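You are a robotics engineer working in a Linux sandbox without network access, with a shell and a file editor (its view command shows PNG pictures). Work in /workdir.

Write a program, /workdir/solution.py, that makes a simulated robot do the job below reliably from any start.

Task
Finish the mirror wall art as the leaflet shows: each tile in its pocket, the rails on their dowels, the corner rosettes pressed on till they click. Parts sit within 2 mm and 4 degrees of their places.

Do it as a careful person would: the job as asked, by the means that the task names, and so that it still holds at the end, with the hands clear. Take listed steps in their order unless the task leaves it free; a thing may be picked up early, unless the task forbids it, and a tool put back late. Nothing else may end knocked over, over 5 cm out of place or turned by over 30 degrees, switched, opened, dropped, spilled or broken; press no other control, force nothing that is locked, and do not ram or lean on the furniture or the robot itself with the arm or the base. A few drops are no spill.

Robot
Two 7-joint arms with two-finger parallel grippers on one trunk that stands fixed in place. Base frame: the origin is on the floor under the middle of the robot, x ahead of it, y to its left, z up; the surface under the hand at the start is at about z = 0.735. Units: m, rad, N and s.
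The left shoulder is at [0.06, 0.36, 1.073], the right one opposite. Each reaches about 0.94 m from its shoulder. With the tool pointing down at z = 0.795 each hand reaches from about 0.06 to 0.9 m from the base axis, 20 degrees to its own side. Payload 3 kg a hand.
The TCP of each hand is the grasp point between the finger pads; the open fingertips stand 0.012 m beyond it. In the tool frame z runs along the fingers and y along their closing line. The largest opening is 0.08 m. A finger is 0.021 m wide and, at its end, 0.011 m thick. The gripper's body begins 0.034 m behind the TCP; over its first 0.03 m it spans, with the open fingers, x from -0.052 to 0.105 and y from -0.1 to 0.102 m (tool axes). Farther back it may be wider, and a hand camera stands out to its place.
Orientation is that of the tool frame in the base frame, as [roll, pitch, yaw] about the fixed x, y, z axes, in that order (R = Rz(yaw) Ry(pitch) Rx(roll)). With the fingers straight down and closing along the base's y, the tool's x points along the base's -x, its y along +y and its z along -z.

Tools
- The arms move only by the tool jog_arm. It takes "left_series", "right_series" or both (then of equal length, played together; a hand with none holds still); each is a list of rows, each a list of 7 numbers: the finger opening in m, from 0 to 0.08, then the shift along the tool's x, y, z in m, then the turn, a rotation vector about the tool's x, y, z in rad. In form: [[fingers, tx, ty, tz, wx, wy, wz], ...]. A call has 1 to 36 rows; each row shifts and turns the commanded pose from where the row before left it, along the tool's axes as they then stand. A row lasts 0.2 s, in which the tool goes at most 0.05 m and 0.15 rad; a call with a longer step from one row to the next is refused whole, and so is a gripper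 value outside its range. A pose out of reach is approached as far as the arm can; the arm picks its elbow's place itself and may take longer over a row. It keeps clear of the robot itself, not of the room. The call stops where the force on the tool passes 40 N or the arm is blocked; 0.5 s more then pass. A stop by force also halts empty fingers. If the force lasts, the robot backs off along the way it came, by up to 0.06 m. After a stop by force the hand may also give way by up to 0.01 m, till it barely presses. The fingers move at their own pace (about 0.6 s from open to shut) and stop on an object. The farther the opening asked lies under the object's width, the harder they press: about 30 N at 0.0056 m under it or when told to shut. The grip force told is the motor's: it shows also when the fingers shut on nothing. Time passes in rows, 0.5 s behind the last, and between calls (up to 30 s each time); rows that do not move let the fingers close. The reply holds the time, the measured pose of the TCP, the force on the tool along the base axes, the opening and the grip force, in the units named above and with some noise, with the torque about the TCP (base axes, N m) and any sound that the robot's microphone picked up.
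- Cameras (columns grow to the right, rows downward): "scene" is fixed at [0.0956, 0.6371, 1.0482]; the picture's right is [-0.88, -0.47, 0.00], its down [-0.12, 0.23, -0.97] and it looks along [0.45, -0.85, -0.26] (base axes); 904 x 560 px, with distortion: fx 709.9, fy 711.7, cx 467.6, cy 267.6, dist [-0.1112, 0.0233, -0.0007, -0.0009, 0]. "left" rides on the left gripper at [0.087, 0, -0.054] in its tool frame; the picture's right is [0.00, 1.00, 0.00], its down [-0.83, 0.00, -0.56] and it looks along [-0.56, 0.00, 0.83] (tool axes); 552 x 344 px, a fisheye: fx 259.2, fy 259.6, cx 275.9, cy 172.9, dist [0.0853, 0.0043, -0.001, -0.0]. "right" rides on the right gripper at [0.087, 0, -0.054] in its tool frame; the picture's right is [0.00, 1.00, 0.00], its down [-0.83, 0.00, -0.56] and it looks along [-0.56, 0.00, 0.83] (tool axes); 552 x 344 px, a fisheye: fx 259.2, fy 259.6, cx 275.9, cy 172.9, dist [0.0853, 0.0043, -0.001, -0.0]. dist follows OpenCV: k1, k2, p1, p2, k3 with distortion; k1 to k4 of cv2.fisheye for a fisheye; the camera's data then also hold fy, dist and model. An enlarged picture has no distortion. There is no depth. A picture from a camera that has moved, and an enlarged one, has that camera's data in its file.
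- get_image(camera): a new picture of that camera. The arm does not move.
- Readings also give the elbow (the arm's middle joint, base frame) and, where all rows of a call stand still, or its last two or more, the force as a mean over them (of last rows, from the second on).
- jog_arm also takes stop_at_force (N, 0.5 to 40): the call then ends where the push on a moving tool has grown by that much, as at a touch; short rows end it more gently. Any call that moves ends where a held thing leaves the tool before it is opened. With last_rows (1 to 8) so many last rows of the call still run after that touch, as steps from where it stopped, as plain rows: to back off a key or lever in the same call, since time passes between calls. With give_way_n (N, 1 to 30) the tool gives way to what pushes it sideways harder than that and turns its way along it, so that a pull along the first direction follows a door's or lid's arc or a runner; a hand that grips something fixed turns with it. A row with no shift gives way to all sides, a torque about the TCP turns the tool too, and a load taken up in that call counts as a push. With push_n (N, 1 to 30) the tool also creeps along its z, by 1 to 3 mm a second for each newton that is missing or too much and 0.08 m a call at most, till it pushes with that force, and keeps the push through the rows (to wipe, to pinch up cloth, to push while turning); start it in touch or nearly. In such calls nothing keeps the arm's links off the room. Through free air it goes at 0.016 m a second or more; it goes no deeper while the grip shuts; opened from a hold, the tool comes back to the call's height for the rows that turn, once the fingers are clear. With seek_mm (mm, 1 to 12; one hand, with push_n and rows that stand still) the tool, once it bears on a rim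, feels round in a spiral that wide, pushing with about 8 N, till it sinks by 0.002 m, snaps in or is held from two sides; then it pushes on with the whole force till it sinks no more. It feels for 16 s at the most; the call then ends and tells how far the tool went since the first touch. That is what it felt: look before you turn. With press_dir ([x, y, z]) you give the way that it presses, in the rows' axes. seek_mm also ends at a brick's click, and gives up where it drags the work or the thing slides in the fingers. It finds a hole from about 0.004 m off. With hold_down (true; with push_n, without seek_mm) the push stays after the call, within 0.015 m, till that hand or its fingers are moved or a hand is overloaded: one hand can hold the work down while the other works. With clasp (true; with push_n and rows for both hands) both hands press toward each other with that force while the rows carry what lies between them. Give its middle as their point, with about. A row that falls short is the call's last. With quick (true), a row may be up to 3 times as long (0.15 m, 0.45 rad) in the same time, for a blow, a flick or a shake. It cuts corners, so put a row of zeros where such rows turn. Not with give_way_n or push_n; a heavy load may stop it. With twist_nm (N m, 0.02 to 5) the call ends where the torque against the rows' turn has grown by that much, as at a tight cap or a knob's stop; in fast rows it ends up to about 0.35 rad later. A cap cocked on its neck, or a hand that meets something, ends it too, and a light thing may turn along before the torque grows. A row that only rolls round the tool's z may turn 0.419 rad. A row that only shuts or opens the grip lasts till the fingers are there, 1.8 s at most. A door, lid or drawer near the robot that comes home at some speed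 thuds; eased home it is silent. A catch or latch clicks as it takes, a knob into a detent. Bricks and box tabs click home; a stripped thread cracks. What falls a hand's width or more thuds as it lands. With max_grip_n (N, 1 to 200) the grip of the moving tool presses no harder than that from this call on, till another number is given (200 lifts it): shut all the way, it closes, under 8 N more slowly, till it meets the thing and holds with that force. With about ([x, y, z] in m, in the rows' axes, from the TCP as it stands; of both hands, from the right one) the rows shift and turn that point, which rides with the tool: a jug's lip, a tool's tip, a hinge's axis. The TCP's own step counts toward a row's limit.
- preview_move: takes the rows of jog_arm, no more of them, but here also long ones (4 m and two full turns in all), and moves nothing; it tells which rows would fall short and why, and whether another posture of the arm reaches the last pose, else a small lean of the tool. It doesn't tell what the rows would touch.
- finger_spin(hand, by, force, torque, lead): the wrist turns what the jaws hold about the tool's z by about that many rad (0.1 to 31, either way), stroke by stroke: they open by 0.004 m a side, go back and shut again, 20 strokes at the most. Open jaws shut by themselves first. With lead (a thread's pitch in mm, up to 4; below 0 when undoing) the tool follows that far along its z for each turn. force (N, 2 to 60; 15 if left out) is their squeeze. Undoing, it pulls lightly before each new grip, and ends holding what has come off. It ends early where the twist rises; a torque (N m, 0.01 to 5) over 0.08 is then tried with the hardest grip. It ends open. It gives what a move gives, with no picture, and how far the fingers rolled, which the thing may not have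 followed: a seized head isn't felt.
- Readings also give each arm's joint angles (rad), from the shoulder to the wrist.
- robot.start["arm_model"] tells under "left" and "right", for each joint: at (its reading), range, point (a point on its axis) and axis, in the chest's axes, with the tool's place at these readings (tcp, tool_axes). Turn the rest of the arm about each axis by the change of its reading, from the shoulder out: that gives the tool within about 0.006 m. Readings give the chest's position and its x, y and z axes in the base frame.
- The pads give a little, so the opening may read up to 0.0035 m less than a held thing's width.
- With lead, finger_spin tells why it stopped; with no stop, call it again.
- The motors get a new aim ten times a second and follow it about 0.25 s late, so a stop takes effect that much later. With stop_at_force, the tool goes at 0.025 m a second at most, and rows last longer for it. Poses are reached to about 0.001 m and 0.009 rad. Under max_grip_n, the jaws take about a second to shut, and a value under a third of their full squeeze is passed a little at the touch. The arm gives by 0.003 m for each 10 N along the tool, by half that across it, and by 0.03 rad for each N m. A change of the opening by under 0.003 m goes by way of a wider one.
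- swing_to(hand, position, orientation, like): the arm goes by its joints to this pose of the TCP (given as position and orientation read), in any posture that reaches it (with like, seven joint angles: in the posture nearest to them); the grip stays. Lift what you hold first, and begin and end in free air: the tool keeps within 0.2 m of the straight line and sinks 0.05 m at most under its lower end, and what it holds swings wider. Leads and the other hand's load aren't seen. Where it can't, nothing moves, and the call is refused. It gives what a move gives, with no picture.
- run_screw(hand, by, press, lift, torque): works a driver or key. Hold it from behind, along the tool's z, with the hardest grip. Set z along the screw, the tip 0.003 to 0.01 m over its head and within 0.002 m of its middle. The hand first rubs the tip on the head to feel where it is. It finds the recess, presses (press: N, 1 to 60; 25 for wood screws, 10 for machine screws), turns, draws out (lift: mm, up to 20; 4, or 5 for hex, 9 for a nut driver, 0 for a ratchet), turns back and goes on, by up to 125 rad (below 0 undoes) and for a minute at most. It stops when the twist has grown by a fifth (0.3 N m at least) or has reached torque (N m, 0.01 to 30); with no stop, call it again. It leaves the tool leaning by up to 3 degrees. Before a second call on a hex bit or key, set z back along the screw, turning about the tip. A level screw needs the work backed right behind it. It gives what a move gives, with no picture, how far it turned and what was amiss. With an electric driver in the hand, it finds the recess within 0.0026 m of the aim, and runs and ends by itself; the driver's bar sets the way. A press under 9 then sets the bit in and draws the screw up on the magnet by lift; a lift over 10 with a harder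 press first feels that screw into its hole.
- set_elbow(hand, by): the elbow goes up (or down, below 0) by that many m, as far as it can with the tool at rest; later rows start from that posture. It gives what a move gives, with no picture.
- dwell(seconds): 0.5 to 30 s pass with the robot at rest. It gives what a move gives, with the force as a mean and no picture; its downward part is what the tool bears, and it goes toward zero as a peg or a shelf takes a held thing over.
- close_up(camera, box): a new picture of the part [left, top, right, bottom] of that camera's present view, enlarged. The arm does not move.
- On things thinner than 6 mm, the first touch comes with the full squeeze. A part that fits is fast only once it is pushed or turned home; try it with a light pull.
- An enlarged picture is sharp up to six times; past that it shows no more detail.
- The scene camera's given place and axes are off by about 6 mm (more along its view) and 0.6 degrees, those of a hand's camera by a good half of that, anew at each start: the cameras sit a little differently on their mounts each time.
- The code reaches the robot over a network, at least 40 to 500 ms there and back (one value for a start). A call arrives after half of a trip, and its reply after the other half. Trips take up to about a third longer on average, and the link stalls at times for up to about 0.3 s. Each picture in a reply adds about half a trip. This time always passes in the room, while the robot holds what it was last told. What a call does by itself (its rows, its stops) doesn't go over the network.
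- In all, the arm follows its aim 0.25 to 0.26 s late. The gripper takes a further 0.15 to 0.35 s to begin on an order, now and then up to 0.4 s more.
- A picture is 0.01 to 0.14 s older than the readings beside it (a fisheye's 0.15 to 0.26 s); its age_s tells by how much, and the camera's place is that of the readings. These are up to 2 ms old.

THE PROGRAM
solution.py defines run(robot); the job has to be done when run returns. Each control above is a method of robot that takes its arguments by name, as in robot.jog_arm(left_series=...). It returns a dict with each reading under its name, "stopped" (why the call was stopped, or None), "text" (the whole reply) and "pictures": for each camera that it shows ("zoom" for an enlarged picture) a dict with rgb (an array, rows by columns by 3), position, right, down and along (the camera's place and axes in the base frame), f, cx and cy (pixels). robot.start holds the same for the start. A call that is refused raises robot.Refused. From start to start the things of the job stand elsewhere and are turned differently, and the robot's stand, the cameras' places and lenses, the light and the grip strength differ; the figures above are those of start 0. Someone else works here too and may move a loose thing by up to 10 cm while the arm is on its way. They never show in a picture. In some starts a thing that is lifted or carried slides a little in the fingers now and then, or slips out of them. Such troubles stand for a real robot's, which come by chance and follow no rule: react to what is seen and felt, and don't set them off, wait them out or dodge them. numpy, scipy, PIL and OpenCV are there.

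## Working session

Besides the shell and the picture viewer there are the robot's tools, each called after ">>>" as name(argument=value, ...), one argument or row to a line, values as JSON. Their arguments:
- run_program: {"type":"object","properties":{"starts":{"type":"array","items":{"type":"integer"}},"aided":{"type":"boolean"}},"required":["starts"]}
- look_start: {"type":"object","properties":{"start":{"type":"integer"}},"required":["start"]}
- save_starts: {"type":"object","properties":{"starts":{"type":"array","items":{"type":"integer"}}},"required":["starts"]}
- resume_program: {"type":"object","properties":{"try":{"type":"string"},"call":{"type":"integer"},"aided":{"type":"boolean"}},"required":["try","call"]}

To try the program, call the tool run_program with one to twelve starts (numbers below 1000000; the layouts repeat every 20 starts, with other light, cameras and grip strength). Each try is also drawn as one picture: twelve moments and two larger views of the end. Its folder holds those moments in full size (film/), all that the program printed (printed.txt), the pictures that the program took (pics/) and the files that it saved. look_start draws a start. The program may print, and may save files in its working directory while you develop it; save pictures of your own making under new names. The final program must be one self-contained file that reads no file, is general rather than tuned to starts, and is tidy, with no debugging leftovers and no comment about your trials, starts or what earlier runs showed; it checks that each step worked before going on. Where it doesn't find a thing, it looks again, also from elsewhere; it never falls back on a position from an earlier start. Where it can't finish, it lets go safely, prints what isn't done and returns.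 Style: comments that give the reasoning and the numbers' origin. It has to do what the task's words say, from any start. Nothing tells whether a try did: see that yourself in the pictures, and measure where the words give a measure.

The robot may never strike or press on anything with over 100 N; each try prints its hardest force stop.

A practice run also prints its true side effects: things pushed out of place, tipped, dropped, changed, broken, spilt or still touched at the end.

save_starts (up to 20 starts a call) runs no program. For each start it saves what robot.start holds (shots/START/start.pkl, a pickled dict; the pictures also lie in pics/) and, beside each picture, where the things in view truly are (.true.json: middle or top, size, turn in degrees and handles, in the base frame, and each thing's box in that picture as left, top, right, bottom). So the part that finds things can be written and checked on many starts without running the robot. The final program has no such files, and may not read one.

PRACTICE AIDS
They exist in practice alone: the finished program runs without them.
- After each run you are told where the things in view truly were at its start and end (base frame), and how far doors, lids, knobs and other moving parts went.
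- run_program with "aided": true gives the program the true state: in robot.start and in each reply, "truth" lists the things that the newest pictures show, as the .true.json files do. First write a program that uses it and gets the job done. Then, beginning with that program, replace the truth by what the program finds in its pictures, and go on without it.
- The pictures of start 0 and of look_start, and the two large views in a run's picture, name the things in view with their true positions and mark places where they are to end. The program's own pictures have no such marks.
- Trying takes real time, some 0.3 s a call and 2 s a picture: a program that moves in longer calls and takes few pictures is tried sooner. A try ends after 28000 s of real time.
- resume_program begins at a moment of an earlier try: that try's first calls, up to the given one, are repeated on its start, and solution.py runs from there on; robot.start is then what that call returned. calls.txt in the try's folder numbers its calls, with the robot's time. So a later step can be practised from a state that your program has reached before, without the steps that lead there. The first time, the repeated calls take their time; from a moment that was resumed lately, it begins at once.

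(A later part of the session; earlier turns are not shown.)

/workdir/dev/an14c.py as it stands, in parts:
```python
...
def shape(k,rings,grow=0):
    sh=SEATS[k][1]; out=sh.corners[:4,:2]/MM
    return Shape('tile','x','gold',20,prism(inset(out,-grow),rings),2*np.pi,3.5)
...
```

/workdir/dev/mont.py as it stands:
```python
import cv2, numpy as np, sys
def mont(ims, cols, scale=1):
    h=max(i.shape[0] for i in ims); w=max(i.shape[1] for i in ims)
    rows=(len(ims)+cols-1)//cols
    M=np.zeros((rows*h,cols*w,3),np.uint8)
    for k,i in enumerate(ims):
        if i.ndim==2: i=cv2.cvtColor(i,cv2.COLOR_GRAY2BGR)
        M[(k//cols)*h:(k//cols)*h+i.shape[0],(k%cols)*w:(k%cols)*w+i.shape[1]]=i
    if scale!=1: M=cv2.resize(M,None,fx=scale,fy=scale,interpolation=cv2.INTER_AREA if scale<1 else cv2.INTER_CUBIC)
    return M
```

>>> run_program(
  starts=[212,213,214,215,216,217,218,219,220,221,222,223],
  aided=false,
)

```text
start 212: the program ran to its end; ended at 1528 s after 620 calls; force stops 0; side effects: none; picture: runs/059_start212/film.png
truly, at the start (base frame, m): painted art panel middle [0.345, -0.18, 0.745], turned -88.0 degrees; gold mirror tile middle [0.524, 0.176, 0.742], turned -106.0 degrees; black mirror tile middle [0.538, -0.081, 0.742], turned 26.0 degrees; silver mirror tile middle [0.444, 0.087, 0.742], turned -106.0 degrees; silver mirror tile middle [0.275, 0.3, 0.742], turned -60.0 degrees; gold mirror tile middle [0.261, 0.061, 0.742], turned 95.0 degrees; silver mirror tile middle [0.661, 0.157, 0.742], turned -107.0 degrees; black mirror tile middle [0.467, 0.227, 0.742], turned 85.0 degrees; black mirror tile middle [0.394, 0.258, 0.742], turned -169.0 degrees; silver mirror tile middle [0.374, 0.057, 0.742], turned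 -90.0 degrees; gold mirror tile middle [0.251, 0.215, 0.742], turned -16.0 degrees; long frame rail middle [0.37, -0.39, 0.746], turned 0.0 degrees; long frame rail middle [0.381, -0.425, 0.746], turned 0.0 degrees; short frame rail middle [0.309, -0.472, 0.746], turned -5.0 degrees; short frame rail middle [0.449, -0.521, 0.746], turned -1.0 degrees; corner rosette middle [0.377, 0.119, 0.754], turned -161.0 degrees
truly, at the end (base frame, m): painted art panel middle [0.346, -0.18, 0.745], turned -88.0 degrees; gold mirror tile middle [0.37, -0.099, 0.758], turned -77.0 degrees; black mirror tile middle [0.378, -0.137, 0.758], turned -76.0 degrees; silver mirror tile middle [0.389, -0.181, 0.758], turned -76.0 degrees; silver mirror tile middle [0.327, -0.106, 0.758], turned -76.0 degrees; gold mirror tile middle [0.34, -0.152, 0.758], turned -76.0 degrees; silver mirror tile middle [0.353, -0.206, 0.758], turned -76.0 degrees; black mirror tile middle [0.363, -0.249, 0.758], turned -76.0 degrees; black mirror tile middle [0.3, -0.174, 0.758], turned -76.0 degrees; silver mirror tile middle [0.312, -0.221, 0.758], turned -76.0 degrees; gold mirror tile middle [0.32, -0.257, 0.758], turned -76.0 degrees; long frame rail middle [0.442, -0.177, 0.755], turned 92.0 degrees; long frame rail middle [0.25, -0.183, 0.755], turned 92.0 degrees; short frame rail middle [0.351, -0.317, 0.755], turned 2.0 degrees; short frame rail middle [0.342, -0.045, 0.755], turned 2.0 degrees; corner rosette middle [0.254, -0.319, 0.763], turned 154.0 degrees
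Looking again: the gold tile 60 x 30 has been moved.
Looking again: something is in the way of the fingers at the silver tile 57 x 20.
The wall art is finished.

start 213: the program ran to its end; ended at 1063 s after 506 calls; force stops 0; side effects: none; picture: runs/059_start213/film.png
truly, at the start (base frame, m): painted art panel middle [0.351, -0.175, 0.745], turned -90.0 degrees; gold mirror tile middle [0.44, 0.011, 0.742], turned -24.0 degrees; black mirror tile middle [0.506, -0.19, 0.742], turned -10.0 degrees; silver mirror tile middle [0.538, 0.116, 0.742], turned -132.0 degrees; silver mirror tile middle [0.26, 0.1, 0.742], turned 66.0 degrees; gold mirror tile middle [0.444, 0.065, 0.742], turned 2.0 degrees; silver mirror tile middle [0.334, 0.17, 0.742], turned -150.0 degrees; black mirror tile middle [0.598, 0.19, 0.742], turned 86.0 degrees; black mirror tile middle [0.282, 0.277, 0.742], turned 109.0 degrees; silver mirror tile middle [0.356, 0.052, 0.742], turned -150.0 degrees; gold mirror tile middle [0.413, 0.231, 0.742], turned 173.0 degrees; long frame rail middle [0.383, -0.375, 0.746], turned 5.0 degrees; long frame rail middle [0.39, -0.433, 0.746], turned 0.0 degrees; short frame rail middle [0.332, -0.488, 0.746], turned 3.0 degrees; short frame rail middle [0.381, -0.554, 0.746], turned 18.0 degrees; corner rosette middle [0.513, 0.18, 0.754], turned 3.0 degrees
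truly, at the end (base frame, m): painted art panel middle [0.352, -0.175, 0.745], turned -90.0 degrees; gold mirror tile middle [0.378, -0.094, 0.758], turned -78.0 degrees; black mirror tile middle [0.385, -0.131, 0.758], turned -78.0 degrees; silver mirror tile middle [0.395, -0.177, 0.758], turned -78.0 degrees; silver mirror tile middle [0.335, -0.101, 0.758], turned -78.0 degrees; gold mirror tile middle [0.347, -0.147, 0.758], turned -78.0 degrees; silver mirror tile middle [0.358, -0.201, 0.758], turned -78.0 degrees; black mirror tile middle [0.368, -0.244, 0.758], turned -78.0 degrees; black mirror tile middle [0.307, -0.168, 0.758], turned -78.0 degrees; silver mirror tile middle [0.317, -0.214, 0.758], turned -78.0 degrees; gold mirror tile middle [0.324, -0.251, 0.758], turned -78.0 degrees; long frame rail middle [0.449, -0.174, 0.755], turned 90.0 degrees; long frame rail middle [0.256, -0.175, 0.755], turned 90.0 degrees; short frame rail middle [0.352, -0.31, 0.755], turned 0.0 degrees; short frame rail middle [0.352, -0.039, 0.755], turned 0.0 degrees; corner rosette middle [0.449, -0.31, 0.763], turned -41.0 degrees
The wall art is finished.

start 214: the program ran to its end; ended at 1116 s after 554 calls; force stops 0; side effects: none; picture: runs/059_start214/film.png
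truly, at the start (base frame, m): painted art panel middle [0.375, -0.18, 0.745], turned -90.0 degrees; gold mirror tile middle [0.453, 0.253, 0.742], turned 60.0 degrees; black mirror tile middle [0.386, 0.275, 0.742], turned 78.0 degrees; silver mirror tile middle [0.242, 0.276, 0.742], turned 158.0 degrees; silver mirror tile middle [0.385, 0.103, 0.742], turned 57.0 degrees; gold mirror tile middle [0.447, 0.139, 0.742], turned 83.0 degrees; silver mirror tile middle [0.296, 0.025, 0.742], turned -168.0 degrees; black mirror tile middle [0.674, 0.097, 0.742], turned 103.0 degrees; black mirror tile middle [0.351, 0.196, 0.742], turned 1.0 degrees; silver mirror tile middle [0.426, 0.03, 0.742], turned -168.0 degrees; gold mirror tile middle [0.259, 0.106, 0.742], turned 136.0 degrees; long frame rail middle [0.392, -0.389, 0.746], turned 1.0 degrees; long frame rail middle [0.377, -0.433, 0.746], turned -1.0 degrees; short frame rail middle [0.228, -0.433, 0.746], turned -91.0 degrees; short frame rail middle [0.36, -0.516, 0.746], turned 11.0 degrees; corner rosette middle [0.575, 0.01, 0.754], turned -30.0 degrees
truly, at the end (base frame, m): painted art panel middle [0.376, -0.18, 0.745], turned -90.0 degrees; gold mirror tile middle [0.402, -0.1, 0.758], turned -78.0 degrees; black mirror tile middle [0.409, -0.137, 0.758], turned -78.0 degrees; silver mirror tile middle [0.42, -0.182, 0.758], turned -78.0 degrees; silver mirror tile middle [0.359, -0.105, 0.758], turned -78.0 degrees; gold mirror tile middle [0.369, -0.152, 0.758], turned -78.0 degrees; silver mirror tile middle [0.382, -0.206, 0.758], turned -78.0 degrees; black mirror tile middle [0.392, -0.249, 0.758], turned -78.0 degrees; black mirror tile middle [0.33, -0.173, 0.758], turned -78.0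 degrees; silver mirror tile middle [0.341, -0.22, 0.758], turned -78.0 degrees; gold mirror tile middle [0.348, -0.256, 0.758], turned -77.0 degrees; long frame rail middle [0.471, -0.179, 0.755], turned 90.0 degrees; long frame rail middle [0.28, -0.181, 0.755], turned 91.0 degrees; short frame rail middle [0.375, -0.045, 0.755], turned 0.0 degrees; short frame rail middle [0.377, -0.317, 0.755], turned 0.0 degrees; corner rosette middle [0.281, -0.317, 0.763], turned -74.0 degrees
The wall art is finished.

start 215: the program ran to its end; ended at 1256 s after 634 calls; force stops 0; side effects: none; picture: runs/059_start215/film.png
truly, at the start (base frame, m): painted art panel middle [0.411, -0.207, 0.745], turned -91.0 degrees; gold mirror tile middle [0.518, 0.198, 0.742], turned 128.0 degrees; black mirror tile middle [0.604, -0.288, 0.742], turned -82.0 degrees; silver mirror tile middle [0.442, 0.145, 0.742], turned 83.0 degrees; silver mirror tile middle [0.385, 0.044, 0.742], turned 87.0 degrees; gold mirror tile middle [0.327, 0.143, 0.742], turned -15.0 degrees; silver mirror tile middle [0.617, 0.028, 0.742], turned -147.0 degrees; black mirror tile middle [0.57, -0.099, 0.742], turned -104.0 degrees; black mirror tile middle [0.336, 0.244, 0.742], turned -162.0 degrees; silver mirror tile middle [0.32, -0.009, 0.742], turned 129.0 degrees; gold mirror tile middle [0.524, 0.102, 0.742], turned -117.0 degrees; long frame rail middle [0.443, -0.427, 0.746], turned -3.0 degrees; long frame rail middle [0.434, -0.472, 0.746], turned 0.0 degrees; short frame rail middle [0.441, -0.517, 0.746], turned -8.0 degrees; short frame rail middle [0.41, -0.589, 0.746], turned 0.0 degrees; corner rosette middle [0.581, -0.373, 0.754], turned 9.0 degrees
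truly, at the end (base frame, m): painted art panel middle [0.412, -0.207, 0.745], turned -91.0 degrees; gold mirror tile middle [0.439, -0.128, 0.758], turned -79.0 degrees; black mirror tile middle [0.446, -0.164, 0.758], turned -79.0 degrees; silver mirror tile middle [0.455, -0.21, 0.758], turned -79.0 degrees; silver mirror tile middle [0.396, -0.132, 0.758], turned -79.0 degrees; gold mirror tile middle [0.407, -0.18, 0.758], turned -79.0 degrees; silver mirror tile middle [0.417, -0.234, 0.758], turned -79.0 degrees; black mirror tile middle [0.426, -0.276, 0.758], turned -79.0 degrees; black mirror tile middle [0.366, -0.199, 0.758], turned -79.0 degrees; silver mirror tile middle [0.375, -0.245, 0.758], turned -78.0 degrees; gold mirror tile middle [0.383, -0.282, 0.758], turned -78.0 degrees; long frame rail middle [0.508, -0.209, 0.755], turned 89.0 degrees; long frame rail middle [0.316, -0.206, 0.755], turned 89.0 degrees; short frame rail middle [0.41, -0.343, 0.755], turned -1.0 degrees; short frame rail middle [0.414, -0.071, 0.755], turned -1.0 degrees; corner rosette middle [0.506, -0.344, 0.763], turned 8.0 degrees
Looking again: the black tile 40 x 20 is not in its seat.
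Looking again: the black tile 40 x 20 is not in its seat.
Looking again: the short rail has been moved.
Looking again: the short rail has been moved.
The wall art is finished.

start 216: the program ran to its end; ended at 1716 s after 640 calls; force stops 1, the hardest at 40 N; side effects: none; picture: runs/059_start216/film.png
truly, at the start (base frame, m): painted art panel middle [0.466, -0.294, 0.745], turned -92.0 degrees; gold mirror tile middle [0.498, 0.103, 0.742], turned -87.0 degrees; black mirror tile middle [0.351, -0.057, 0.742], turned 97.0 degrees; silver mirror tile middle [0.443, 0.118, 0.742], turned 118.0 degrees; silver mirror tile middle [0.562, 0.104, 0.742], turned 22.0 degrees; gold mirror tile middle [0.487, -0.028, 0.742], turned 175.0 degrees; silver mirror tile middle [0.403, 0.008, 0.742], turned 53.0 degrees; black mirror tile middle [0.742, -0.018, 0.742], turned 56.0 degrees; black mirror tile middle [0.371, 0.11, 0.742], turned -100.0 degrees; silver mirror tile middle [0.657, -0.216, 0.742], turned 120.0 degrees; gold mirror tile middle [0.361, 0.181, 0.742], turned -31.0 degrees; long frame rail middle [0.482, -0.475, 0.746], turned 0.0 degrees; long frame rail middle [0.493, -0.512, 0.746], turned 0.0 degrees; short frame rail middle [0.325, -0.483, 0.746], turned -91.0 degrees; short frame rail middle [0.429, -0.601, 0.746], turned 149.0 degrees; corner rosette middle [0.653, -0.292, 0.754], turned 134.0 degrees
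truly, at the end (base frame, m): painted art panel middle [0.467, -0.294, 0.745], turned -91.0 degrees; gold mirror tile middle [0.496, -0.216, 0.758], turned -79.0 degrees; black mirror tile middle [0.502, -0.252, 0.758], turned -80.0 degrees; silver mirror tile middle [0.511, -0.297, 0.758], turned -79.0 degrees; silver mirror tile middle [0.454, -0.219, 0.758], turned -79.0 degrees; gold mirror tile middle [0.461, -0.266, 0.758], turned -80.0 degrees; silver mirror tile middle [0.473, -0.321, 0.758], turned -79.0 degrees; black mirror tile middle [0.48, -0.363, 0.758], turned -80.0 degrees; black mirror tile middle [0.422, -0.286, 0.758], turned -79.0 degrees; silver mirror tile middle [0.431, -0.334, 0.758], turned -80.0 degrees; gold mirror tile middle [0.437, -0.371, 0.758], turned -80.0 degrees; long frame rail middle [0.497, -0.456, 0.746], turned 0.0 degrees; long frame rail middle [0.493, -0.485, 0.746], turned 1.0 degrees; short frame rail middle [0.471, -0.158, 0.755], turned -1.0 degrees; short frame rail middle [0.521, -0.556, 0.746], turned 150.0 degrees; corner rosette middle [0.653, -0.292, 0.754], turned 134.0 degrees
Looking again: the silver tile 57 x 20 has been moved.
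Looking again: no part for step 5 is within reach.
Looking again: something is in the way of the fingers at the long rail.
Looking again: something is in the way of the fingers at the long rail.
Looking again: no part for step 5 is within reach.
Looking again: the right arm stopped in row 22 (right hand): the force on the tool passed its limit at 40 N (the readings are from after the stop); the commanded pose is now the measured one.
Looking again: no part for step 5 is within reach.
Looking again: no part for step 5 is within reach.
Not done: long rail, long rail, short rail, rosette, rosette, rosette, rosette

start 217: the program ran to its end; ended at 1020 s after 534 calls; force stops 0; side effects: none; picture: runs/059_start217/film.png
truly, at the start (base frame, m): painted art panel middle [0.401, -0.202, 0.745], turned -87.0 degrees; gold mirror tile middle [0.492, 0.141, 0.742], turned 2.0 degrees; black mirror tile middle [0.594, -0.06, 0.742], turned -57.0 degrees; silver mirror tile middle [0.332, 0.199, 0.742], turned -112.0 degrees; silver mirror tile middle [0.308, -0.007, 0.742], turned -9.0 degrees; gold mirror tile middle [0.387, 0.087, 0.742], turned -116.0 degrees; silver mirror tile middle [0.59, 0.097, 0.742], turned -95.0 degrees; black mirror tile middle [0.679, 0.136, 0.742], turned 137.0 degrees; black mirror tile middle [0.415, 0.167, 0.742], turned -106.0 degrees; silver mirror tile middle [0.556, 0.208, 0.742], turned 81.0 degrees; gold mirror tile middle [0.511, 0.07, 0.742], turned -112.0 degrees; long frame rail middle [0.447, -0.431, 0.746], turned 0.0 degrees; long frame rail middle [0.447, -0.47, 0.746], turned 2.0 degrees; short frame rail middle [0.492, -0.517, 0.746], turned 2.0 degrees; short frame rail middle [0.361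, -0.578, 0.746], turned -14.0 degrees; corner rosette middle [0.581, -0.135, 0.754], turned 75.0 degrees
truly, at the end (base frame, m): painted art panel middle [0.401, -0.202, 0.745], turned -87.0 degrees; gold mirror tile middle [0.422, -0.122, 0.758], turned -75.0 degrees; black mirror tile middle [0.433, -0.158, 0.758], turned -75.0 degrees; silver mirror tile middle [0.445, -0.203, 0.758], turned -75.0 degrees; silver mirror tile middle [0.381, -0.128, 0.758], turned -75.0 degrees; gold mirror tile middle [0.394, -0.175, 0.758], turned -75.0 degrees; silver mirror tile middle [0.409, -0.228, 0.758], turned -75.0 degrees; black mirror tile middle [0.42, -0.271, 0.758], turned -75.0 degrees; black mirror tile middle [0.356, -0.197, 0.758], turned -75.0 degrees; silver mirror tile middle [0.368, -0.244, 0.758], turned -75.0 degrees; gold mirror tile middle [0.377, -0.281, 0.758], turned -75.0 degrees; long frame rail middle [0.497, -0.197, 0.755], turned 93.0 degrees; long frame rail middle [0.305, -0.207, 0.755], turned 93.0 degrees; short frame rail middle [0.409, -0.338, 0.755], turned 3.0 degrees; short frame rail middle [0.394, -0.067, 0.755], turned 3.0 degrees; corner rosette middle [0.49, -0.061, 0.763], turned 78.0 degrees
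Looking again: the fingers have missed the black tile 61 x 30.
The wall art is finished.

start 218: the program ran to its end; ended at 1198 s after 580 calls; force stops 0; side effects: none; picture: runs/059_start218/film.png
truly, at the start (base frame, m): painted art panel middle [0.349, -0.23, 0.745], turned -91.0 degrees; gold mirror tile middle [0.385, 0.195, 0.742], turned 52.0 degrees; black mirror tile middle [0.452, 0.121, 0.742], turned -7.0 degrees; silver mirror tile middle [0.269, 0.075, 0.742], turned -98.0 degrees; silver mirror tile middle [0.328, 0.086, 0.742], turned 154.0 degrees; gold mirror tile middle [0.543, 0.054, 0.742], turned -108.0 degrees; silver mirror tile middle [0.669, -0.026, 0.742], turned 16.0 degrees; black mirror tile middle [0.471, 0.026, 0.742], turned 75.0 degrees; black mirror tile middle [0.323, 0.226, 0.742], turned -70.0 degrees; silver mirror tile middle [0.624, 0.148, 0.742], turned 129.0 degrees; gold mirror tile middle [0.399, -0.03, 0.742], turned -19.0 degrees; long frame rail middle [0.388, -0.421, 0.746], turned -5.0 degrees; long frame rail middle [0.382, -0.475, 0.746], turned 0.0 degrees; short frame rail middle [0.376, -0.622, 0.746], turned -3.0 degrees; short frame rail middle [0.323, -0.54, 0.746], turned -15.0 degrees; corner rosette middle [0.577, -0.079, 0.754], turned 140.0 degrees
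truly, at the end (base frame, m): painted art panel middle [0.348, -0.229, 0.745], turned -91.0 degrees; gold mirror tile middle [0.375, -0.149, 0.758], turned -79.0 degrees; black mirror tile middle [0.383, -0.186, 0.758], turned -79.0 degrees; silver mirror tile middle [0.392, -0.231, 0.758], turned -79.0 degrees; silver mirror tile middle [0.333, -0.154, 0.758], turned -79.0 degrees; gold mirror tile middle [0.344, -0.201, 0.758], turned -79.0 degrees; silver mirror tile middle [0.354, -0.254, 0.758], turned -79.0 degrees; black mirror tile middle [0.363, -0.298, 0.758], turned -79.0 degrees; black mirror tile middle [0.302, -0.22, 0.758], turned -79.0 degrees; silver mirror tile middle [0.312, -0.267, 0.758], turned -79.0 degrees; gold mirror tile middle [0.319, -0.305, 0.758], turned -79.0 degrees; long frame rail middle [0.445, -0.23, 0.755], turned 89.0 degrees; long frame rail middle [0.252, -0.227, 0.755], turned 89.0 degrees; short frame rail middle [0.35, -0.092, 0.755], turned -1.0 degrees; short frame rail middle [0.347, -0.364, 0.755], turned -1.0 degrees; corner rosette middle [0.446, -0.094, 0.763], turned 139.0 degrees
Looking again: the right arm stopped in row 11 (right hand): the arm was blocked (arm near the robot's body); the commanded pose is now the measured one.
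The wall art is finished.

start 219: the program ran to its end; ended at 912 s after 440 calls; force stops 0; side effects: none; picture: runs/059_start219/film.png
truly, at the start (base frame, m): painted art panel middle [0.493, -0.231, 0.745], turned -87.0 degrees; gold mirror tile middle [0.626, 0.045, 0.742], turned -26.0 degrees; black mirror tile middle [0.652, -0.213, 0.742], turned 150.0 degrees; silver mirror tile middle [0.628, 0.206, 0.742], turned 120.0 degrees; silver mirror tile middle [0.413, 0.243, 0.742], turned 42.0 degrees; gold mirror tile middle [0.437, -0.014, 0.742], turned 69.0 degrees; silver mirror tile middle [0.513, 0.062, 0.742], turned -58.0 degrees; black mirror tile middle [0.687, -0.031, 0.742], turned -5.0 degrees; black mirror tile middle [0.425, 0.118, 0.742], turned -47.0 degrees; silver mirror tile middle [0.517, 0.225, 0.742], turned 57.0 degrees; gold mirror tile middle [0.534, -0.021, 0.742], turned 67.0 degrees; long frame rail middle [0.507, -0.421, 0.746], turned -3.0 degrees; long frame rail middle [0.515, -0.485, 0.746], turned 2.0 degrees; short frame rail middle [0.53, -0.531, 0.746], turned -3.0 degrees; short frame rail middle [0.521, -0.591, 0.746], turned -13.0 degrees; corner rosette middle [0.627, 0.128, 0.754], turned -93.0 degrees
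truly, at the end (base frame, m): painted art panel middle [0.493, -0.231, 0.745], turned -87.0 degrees; gold mirror tile middle [0.515, -0.15, 0.758], turned -75.0 degrees; black mirror tile middle [0.525, -0.187, 0.758], turned -75.0 degrees; silver mirror tile middle [0.536, -0.231, 0.758], turned -75.0 degrees; silver mirror tile middle [0.473, -0.157, 0.758], turned -75.0 degrees; gold mirror tile middle [0.486, -0.203, 0.758], turned -75.0 degrees; silver mirror tile middle [0.5, -0.257, 0.758], turned -75.0 degrees; black mirror tile middle [0.511, -0.3, 0.758], turned -75.0 degrees; black mirror tile middle [0.446, -0.226, 0.758], turned -75.0 degrees; silver mirror tile middle [0.459, -0.272, 0.758], turned -76.0 degrees; gold mirror tile middle [0.469, -0.308, 0.758], turned -76.0 degrees; long frame rail middle [0.397, -0.235, 0.755], turned 93.0 degrees; long frame rail middle [0.589, -0.227, 0.755], turned 93.0 degrees; short frame rail middle [0.499, -0.367, 0.755], turned 3.0 degrees; short frame rail middle [0.487, -0.095, 0.755], turned 3.0 degrees; corner rosette middle [0.403, -0.371, 0.763], turned -136.0 degrees
The wall art is finished.

start 220: the program ran to its end; ended at 905 s after 488 calls; force stops 0; side effects: none; picture: runs/059_start220/film.png
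truly, at the start (base frame, m): painted art panel middle [0.496, -0.216, 0.745], turned 87.0 degrees; gold mirror tile middle [0.769, 0.035, 0.742], turned 25.0 degrees; black mirror tile middle [0.544, 0.107, 0.742], turned 154.0 degrees; silver mirror tile middle [0.538, 0.032, 0.742], turned -12.0 degrees; silver mirror tile middle [0.641, 0.139, 0.742], turned 71.0 degrees; gold mirror tile middle [0.364, 0.021, 0.742], turned -7.0 degrees; silver mirror tile middle [0.429, 0.11, 0.742], turned 172.0 degrees; black mirror tile middle [0.606, -0.013, 0.742], turned -86.0 degrees; black mirror tile middle [0.345, -0.056, 0.742], turned 98.0 degrees; silver mirror tile middle [0.461, 0.212, 0.742], turned 128.0 degrees; gold mirror tile middle [0.445, 0.019, 0.742], turned 39.0 degrees; long frame rail middle [0.479, -0.412, 0.746], turned -178.0 degrees; long frame rail middle [0.506, -0.463, 0.746], turned 0.0 degrees; short frame rail middle [0.489, -0.528, 0.746], turned 5.0 degrees; short frame rail middle [0.444, -0.598, 0.746], turned -163.0 degrees; corner rosette middle [0.68, -0.032, 0.754], turned -91.0 degrees
truly, at the end (base frame, m): painted art panel middle [0.496, -0.216, 0.745], turned 87.0 degrees; gold mirror tile middle [0.465, -0.293, 0.758], turned 99.0 degrees; black mirror tile middle [0.459, -0.257, 0.758], turned 99.0 degrees; silver mirror tile middle [0.452, -0.21, 0.758], turned 99.0 degrees; silver mirror tile middle [0.508, -0.292, 0.758], turned 99.0 degrees; gold mirror tile middle [0.499, -0.244, 0.758], turned 99.0 degrees; silver mirror tile middle [0.491, -0.19, 0.758], turned 99.0 degrees; black mirror tile middle [0.485, -0.146, 0.758], turned 99.0 degrees; black mirror tile middle [0.541, -0.226, 0.758], turned 98.0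 degrees; silver mirror tile middle [0.533, -0.178, 0.758], turned 99.0 degrees; gold mirror tile middle [0.528, -0.14, 0.758], turned 99.0 degrees; long frame rail middle [0.399, -0.21, 0.755], turned -93.0 degrees; long frame rail middle [0.591, -0.221, 0.755], turned 87.0 degrees; short frame rail middle [0.488, -0.351, 0.755], turned -3.0 degrees; short frame rail middle [0.504, -0.08, 0.755], turned 177.0 degrees; corner rosette middle [0.599, -0.086, 0.763], turned -95.0 degrees
The wall art is finished.

start 221: the program ran to its end; ended at 997 s after 489 calls; force stops 0; side effects: none; picture: runs/059_start221/film.png
truly, at the start (base frame, m): painted art panel middle [0.415, -0.267, 0.745], turned -93.0 degrees; gold mirror tile middle [0.424, 0.177, 0.742], turned -62.0 degrees; black mirror tile middle [0.584, 0.0, 0.742], turned -149.0 degrees; silver mirror tile middle [0.719, 0.025, 0.742], turned 3.0 degrees; silver mirror tile middle [0.347, 0.128, 0.742], turned 58.0 degrees; gold mirror tile middle [0.442, -0.042, 0.742], turned 76.0 degrees; silver mirror tile middle [0.448, 0.098, 0.742], turned -109.0 degrees; black mirror tile middle [0.599, -0.108, 0.742], turned 162.0 degrees; black mirror tile middle [0.612, 0.095, 0.742], turned 164.0 degrees; silver mirror tile middle [0.375, 0.043, 0.742], turned -31.0 degrees; gold mirror tile middle [0.334, -0.058, 0.742], turned -149.0 degrees; long frame rail middle [0.524, -0.459, 0.746], turned 177.0 degrees; long frame rail middle [0.401, -0.521, 0.746], turned 178.0 degrees; short frame rail middle [0.388, -0.579, 0.746], turned 8.0 degrees; short frame rail middle [0.466, -0.654, 0.746], turned -161.0 degrees; corner rosette middle [0.511, -0.038, 0.754], turned 111.0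 degrees
truly, at the end (base frame, m): painted art panel middle [0.415, -0.268, 0.745], turned -93.0 degrees; gold mirror tile middle [0.446, -0.191, 0.758], turned -81.0 degrees; black mirror tile middle [0.452, -0.227, 0.758], turned -81.0 degrees; silver mirror tile middle [0.459, -0.272, 0.758], turned -81.0 degrees; silver mirror tile middle [0.403, -0.193, 0.758], turned -81.0 degrees; gold mirror tile middle [0.41, -0.24, 0.758], turned -81.0 degrees; silver mirror tile middle [0.42, -0.294, 0.758], turned -81.0 degrees; black mirror tile middle [0.427, -0.338, 0.758], turned -80.0 degrees; black mirror tile middle [0.37, -0.259, 0.758], turned -81.0 degrees; silver mirror tile middle [0.378, -0.306, 0.758], turned -81.0 degrees; gold mirror tile middle [0.384, -0.343, 0.758], turned -81.0 degrees; long frame rail middle [0.511, -0.273, 0.755], turned -93.0 degrees; long frame rail middle [0.319, -0.263, 0.755], turned -93.0 degrees; short frame rail middle [0.409, -0.404, 0.755], turned -3.0 degrees; short frame rail middle [0.423, -0.132, 0.755], turned 177.0 degrees; corner rosette middle [0.312, -0.399, 0.763], turned 64.0 degrees
The wall art is finished.

start 222: the program ran to its end; ended at 1028 s after 516 calls; force stops 0; side effects: none; picture: runs/059_start222/film.png
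truly, at the start (base frame, m): painted art panel middle [0.52, -0.246, 0.745], turned -91.0 degrees; gold mirror tile middle [0.56, 0.038, 0.742], turned 77.0 degrees; black mirror tile middle [0.526, 0.158, 0.742], turned -17.0 degrees; silver mirror tile middle [0.743, 0.126, 0.742], turned 119.0 degrees; silver mirror tile middle [0.409, 0.055, 0.742], turned 97.0 degrees; gold mirror tile middle [0.415, 0.238, 0.742], turned -152.0 degrees; silver mirror tile middle [0.473, 0.059, 0.742], turned -129.0 degrees; black mirror tile middle [0.709, -0.053, 0.742], turned 150.0 degrees; black mirror tile middle [0.39, 0.152, 0.742], turned 126.0 degrees; silver mirror tile middle [0.732, 0.06, 0.742], turned -153.0 degrees; gold mirror tile middle [0.45, -0.041, 0.742], turned -28.0 degrees; long frame rail middle [0.532, -0.424, 0.746], turned 0.0 degrees; long frame rail middle [0.567, -0.473, 0.746], turned -5.0 degrees; short frame rail middle [0.546, -0.556, 0.746], turned 0.0 degrees; short frame rail middle [0.539, -0.612, 0.746], turned 8.0 degrees; corner rosette middle [0.639, 0.024, 0.754], turned 89.0 degrees
truly, at the end (base frame, m): painted art panel middle [0.521, -0.246, 0.745], turned -91.0 degrees; gold mirror tile middle [0.548, -0.166, 0.758], turned -79.0 degrees; black mirror tile middle [0.556, -0.204, 0.758], turned -79.0 degrees; silver mirror tile middle [0.564, -0.25, 0.758], turned -79.0 degrees; silver mirror tile middle [0.507, -0.171, 0.758], turned -79.0 degrees; gold mirror tile middle [0.516, -0.219, 0.758], turned -79.0 degrees; silver mirror tile middle [0.526, -0.273, 0.758], turned -79.0 degrees; black mirror tile middle [0.535, -0.315, 0.758], turned -79.0 degrees; black mirror tile middle [0.475, -0.238, 0.758], turned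 -79.0 degrees; silver mirror tile middle [0.484, -0.285, 0.758], turned -79.0 degrees; gold mirror tile middle [0.492, -0.323, 0.758], turned -79.0 degrees; long frame rail middle [0.425, -0.245, 0.755], turned 89.0 degrees; long frame rail middle [0.617, -0.248, 0.755], turned 89.0 degrees; short frame rail middle [0.519, -0.382, 0.755], turned -1.0 degrees; short frame rail middle [0.524, -0.11, 0.755], turned -1.0 degrees; corner rosette middle [0.427, -0.108, 0.763], turned 89.0 degrees
Looking again: the black tile 55 x 24 has been moved.
The wall art is finished.

start 223: the program ran to its end; ended at 1288 s after 659 calls; force stops 0; side effects: none; picture: runs/059_start223/film.png
truly, at the start (base frame, m): painted art panel middle [0.528, -0.231, 0.745], turned 86.0 degrees; gold mirror tile middle [0.533, 0.242, 0.742], turned -162.0 degrees; black mirror tile middle [0.619, 0.003, 0.742], turned 15.0 degrees; silver mirror tile middle [0.831, 0.017, 0.742], turned 41.0 degrees; silver mirror tile middle [0.428, 0.094, 0.742], turned -88.0 degrees; gold mirror tile middle [0.448, -0.015, 0.742], turned 34.0 degrees; silver mirror tile middle [0.404, 0.223, 0.742], turned 113.0 degrees; black mirror tile middle [0.492, 0.162, 0.742], turned 2.0 degrees; black mirror tile middle [0.518, 0.073, 0.742], turned 4.0 degrees; silver mirror tile middle [0.707, 0.068, 0.742], turned 29.0 degrees; gold mirror tile middle [0.732, -0.094, 0.742], turned -89.0 degrees; long frame rail middle [0.526, -0.422, 0.746], turned -2.0 degrees; long frame rail middle [0.518, -0.469, 0.746], turned -4.0 degrees; short frame rail middle [0.474, -0.538, 0.746], turned -2.0 degrees; short frame rail middle [0.486, -0.597, 0.746], turned -7.0 degrees; corner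 rosette middle [0.588, 0.081, 0.754], turned -92.0 degrees
truly, at the end (base frame, m): painted art panel middle [0.527, -0.231, 0.745], turned 86.0 degrees; gold mirror tile middle [0.496, -0.31, 0.758], turned 98.0 degrees; black mirror tile middle [0.492, -0.273, 0.758], turned 98.0 degrees; silver mirror tile middle [0.484, -0.226, 0.758], turned 98.0 degrees; silver mirror tile middle [0.539, -0.306, 0.758], turned 98.0 degrees; gold mirror tile middle [0.531, -0.259, 0.758], turned 98.0 degrees; silver mirror tile middle [0.523, -0.204, 0.758], turned 98.0 degrees; black mirror tile middle [0.516, -0.161, 0.758], turned 98.0 degrees; black mirror tile middle [0.572, -0.241, 0.758], turned 98.0 degrees; silver mirror tile middle [0.565, -0.194, 0.758], turned 98.0 degrees; gold mirror tile middle [0.559, -0.157, 0.758], turned 99.0 degrees; long frame rail middle [0.431, -0.225, 0.755], turned 86.0 degrees; long frame rail middle [0.623, -0.238, 0.755], turned 86.0 degrees; short frame rail middle [0.518, -0.367, 0.755], turned -4.0 degrees; short frame rail middle [0.536, -0.095, 0.755], turned -4.0 degrees; corner rosette middle [0.44, -0.089, 0.763], turned -97.0 degrees
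Looking again: the gold tile 60 x 30 has been moved.
The wall art is finished.
```

```bash
cd /workdir; ls runs/059_start216 runs/059_start216/film; ls runs/059_start216/pics | wc -l; cd dev; python - <<'E'
import cv2,glob,numpy as np
from mont import mont
ims=[]
for s in range(212,224):
    fs=sorted(glob.glob(f'/workdir/runs/059_start{s}/film/*'))
    im=cv2.imread(f'/workdir/runs/059_start{s}/film.png'); 
    if s==212: print(im.shape,fs)
E
```

```text
runs/059_start216:
calls.txt
film
film.png
pics
printed.txt
solution.py

runs/059_start216/film:
00_0s.png
01_36s.png
02_108s.png
03_163s.png
04_262s.png
05_369s.png
06_572s.png
07_809s.png
08_1045s.png
09_1227s.png
10_1519s.png
11_1716s.png
296
(1000, 1280, 3) ['/workdir/runs/059_start212/film/00_0s.png', '/workdir/runs/059_start212/film/01_45s.png', '/workdir/runs/059_start212/film/02_85s.png', '/workdir/runs/059_start212/film/03_166s.png', '/workdir/runs/059_start212/film/04_255s.png', '/workdir/runs/059_start212/film/05_365s.png', '/workdir/runs/059_start212/film/06_502s.png', '/workdir/runs/059_start212/film/07_693s.png', '/workdir/runs/059_start212/film/08_908s.png', '/workdir/runs/059_start212/film/09_1124s.png', '/workdir/runs/059_start212/film/10_1315s.png', '/workdir/runs/059_start212/film/11_1528s.png']
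```

View /workdir/runs/059_start216/film.png

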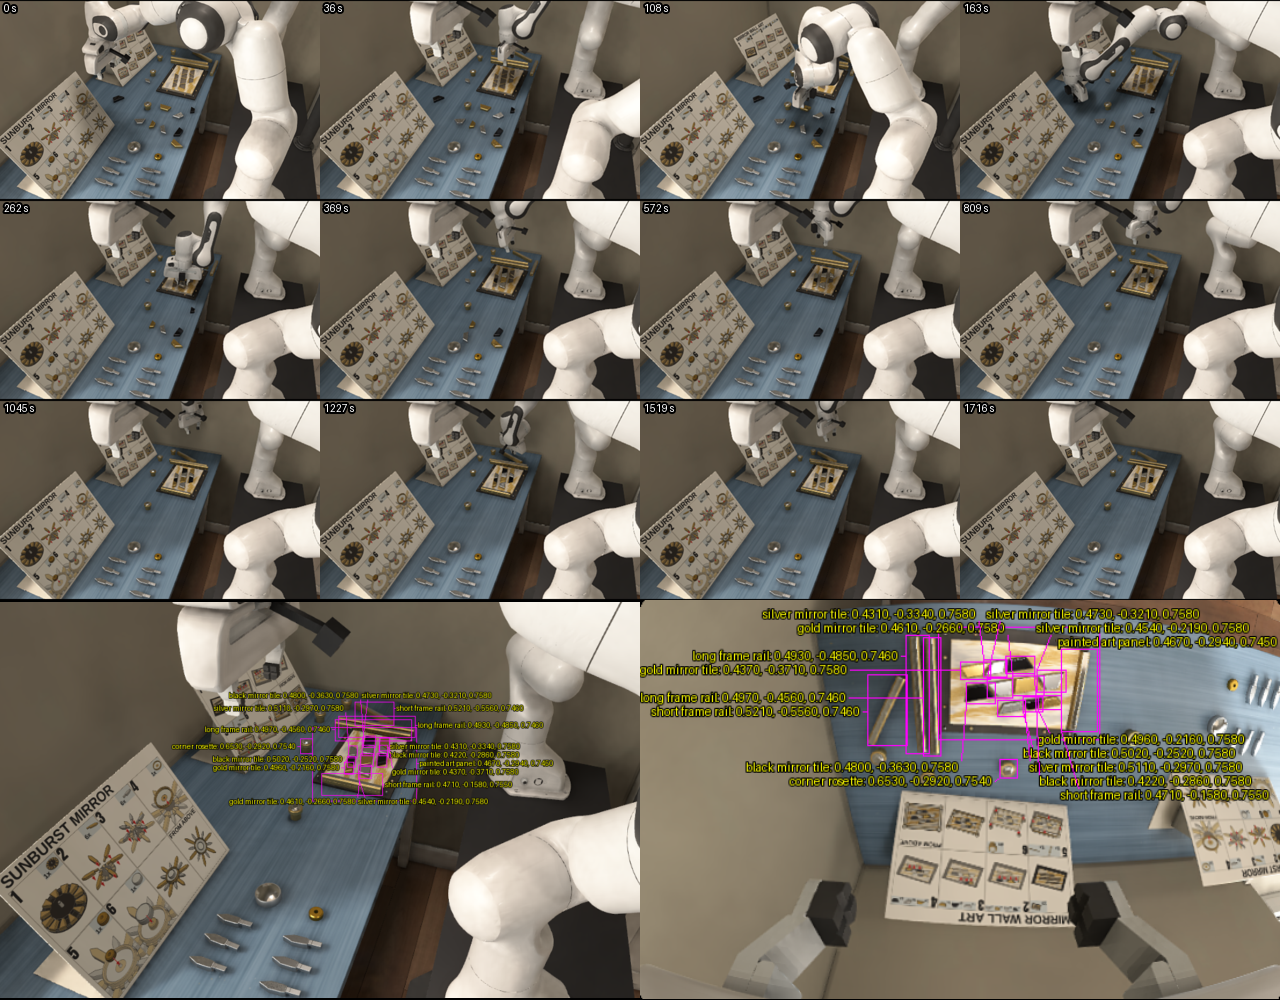

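```bash
cd /workdir/dev; python - <<'E'
import cv2,glob,numpy as np
from mont import mont
ims=[]
for s in range(212,224):
    if s==216: continue
    fs=sorted(glob.glob(f'/workdir/runs/059_start{s}/film/*'))
    im=cv2.imread(fs[-1]); print(im.shape)
    h,w=im.shape[:2]
    c=im[int(h*.18):int(h*.62),int(w*.42):int(w*.80)]
    c=cv2.resize(c,(480,int(480*c.shape[0]/c.shape[1])),interpolation=cv2.INTER_CUBIC); cv2.putText(c,str(s),(5,20),0,.7,(0,255,255),2); ims.append(c)
cv2.imwrite('o.png',mont(ims,4))
E
cut -c1-200 ../runs/059_start216/calls.txt | sed -n 300,470p
```

```text
(400, 640, 3)
(400, 640, 3)
(400, 640, 3)
(400, 640, 3)
(400, 640, 3)
(400, 640, 3)
(400, 640, 3)
(400, 640, 3)
(400, 640, 3)
(400, 640, 3)
(400, 640, 3)
300 594.4 s jog_arm
301 595.5 s jog_arm
302 597.5 s jog_arm
303 598.9 s jog_arm
304 600.6 s jog_arm
305 602.6 s jog_arm
306 604.1 s jog_arm
307 604.3 s preview_move
308 608.1 s jog_arm
309 608.2 s close_up
310 608.7 s preview_move
311 615.7 s jog_arm
312 615.9 s close_up
313 618.2 s preview_move
314 621.1 s jog_arm
315 621.3 s close_up
316 623.0 s preview_move
317 627.7 s jog_arm
318 627.9 s close_up
319 629.3 s jog_arm
320 630.3 s jog_arm
321 631.4 s jog_arm
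322 632.4 s jog_arm
323 634.6 s jog_arm
324 635.7 s jog_arm
325 636.7 s jog_arm
326 638.4 s jog_arm
327 645.2 s jog_arm
328 645.4 s close_up
329 647.6 s jog_arm
330 648.6 s jog_arm
331 652.1 s jog_arm
332 653.8 s jog_arm
333 655.2 s jog_arm
334 658.5 s jog_arm
335 660.9 s swing_to
336 661.0 s preview_move
337 664.9 s jog_arm
338 665.1 s close_up
339 665.6 s preview_move
340 671.4 s jog_arm
341 671.5 s close_up
342 673.4 s preview_move
343 676.7 s jog_arm
344 676.9 s close_up
345 679.0 s preview_move
346 683.3 s jog_arm
347 683.5 s close_up
348 690.8 s jog_arm
349 692.5 s swing_to
350 692.6 s preview_move
351 697.0 s jog_arm
352 698.0 s jog_arm
353 699.1 s jog_arm
354 700.1 s jog_arm
355 704.0 s jog_arm
356 706.2 s jog_arm
357 707.3 s jog_arm
358 709.3 s jog_arm
359 709.8 s preview_move
360 714.5 s jog_arm
361 714.7 s close_up
362 747.8 s jog_arm
363 750.7 s swing_to
364 750.9 s preview_move
365 755.8 s jog_arm
366 756.9 s jog_arm
367 757.9 s jog_arm
368 759.0 s jog_arm
369 760.0 s jog_arm
370 763.9 s jog_arm
371 767.2 s jog_arm
372 768.2 s jog_arm
373 770.0 s jog_arm
374 770.5 s preview_move
375 775.1 s jog_arm
376 775.2 s close_up
377 808.5 s jog_arm
378 812.2 s swing_to
379 812.4 s preview_move
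380 816.8 s jog_arm
381 817.8 s jog_arm
382 818.9 s jog_arm
383 823.0 s jog_arm
384 824.5 s jog_arm
385 830.1 s jog_arm
386 832.2 s jog_arm
387 832.7 s preview_move
388 838.0 s jog_arm
389 838.1 s close_up
390 871.6 s jog_arm
391 874.4 s swing_to
392 874.7 s preview_move
393 880.0 s jog_arm
394 881.0 s jog_arm
395 885.2 s jog_arm
396 886.6 s jog_arm
397 892.5 s jog_arm
398 894.5 s jog_arm
399 895.0 s preview_move
400 900.2 s jog_arm
401 900.3 s close_up
402 930.5 s preview_move
403 936.1 s jog_arm
404 937.1 s jog_arm
405 941.2 s jog_arm
406 942.6 s jog_arm
407 948.5 s jog_arm
408 950.5 s jog_arm
409 951.0 s preview_move
410 955.9 s jog_arm
411 956.1 s close_up
412 986.3 s preview_move
413 991.9 s jog_arm
414 992.9 s jog_arm
415 994.0 s jog_arm
416 995.0 s jog_arm
417 999.5 s jog_arm
418 1000.9 s jog_arm
419 1006.6 s jog_arm
420 1008.6 s jog_arm
421 1009.1 s preview_move
422 1014.2 s jog_arm
423 1014.4 s close_up
424 1044.6 s preview_move
425 1050.1 s jog_arm
426 1051.1 s jog_arm
427 1052.2 s jog_arm
428 1056.4 s jog_arm
429 1057.8 s jog_arm
430 1063.7 s jog_arm
431 1065.7 s jog_arm
432 1066.2 s preview_move
433 1071.1 s jog_arm
434 1071.3 s close_up
435 1104.6 s jog_arm
436 1107.6 s swing_to
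437 1107.7 s preview_move
438 1112.7 s jog_arm
439 1113.7 s jog_arm
440 1114.8 s jog_arm
441 1119.0 s jog_arm
442 1120.4 s jog_arm
443 1126.3 s jog_arm
444 1128.3 s jog_arm
445 1128.8 s preview_move
446 1134.1 s jog_arm
447 1134.3 s close_up
448 1164.5 s preview_move
449 1170.0 s jog_arm
450 1171.1 s jog_arm
451 1172.1 s jog_arm
452 1176.3 s jog_arm
453 1177.7 s jog_arm
454 1183.6 s jog_arm
455 1185.6 s jog_arm
456 1186.1 s preview_move
457 1191.0 s jog_arm
458 1191.2 s close_up
459 1221.4 s preview_move
460 1227.0 s jog_arm
461 1231.2 s jog_arm
462 1232.6 s jog_arm
463 1238.3 s jog_arm
464 1240.3 s jog_arm
465 1240.8 s preview_move
466 1245.9 s jog_arm
467 1246.0 s close_up
468 1279.3 s jog_arm
469 1279.5 s close_up
470 1282.9 s jog_arm
```

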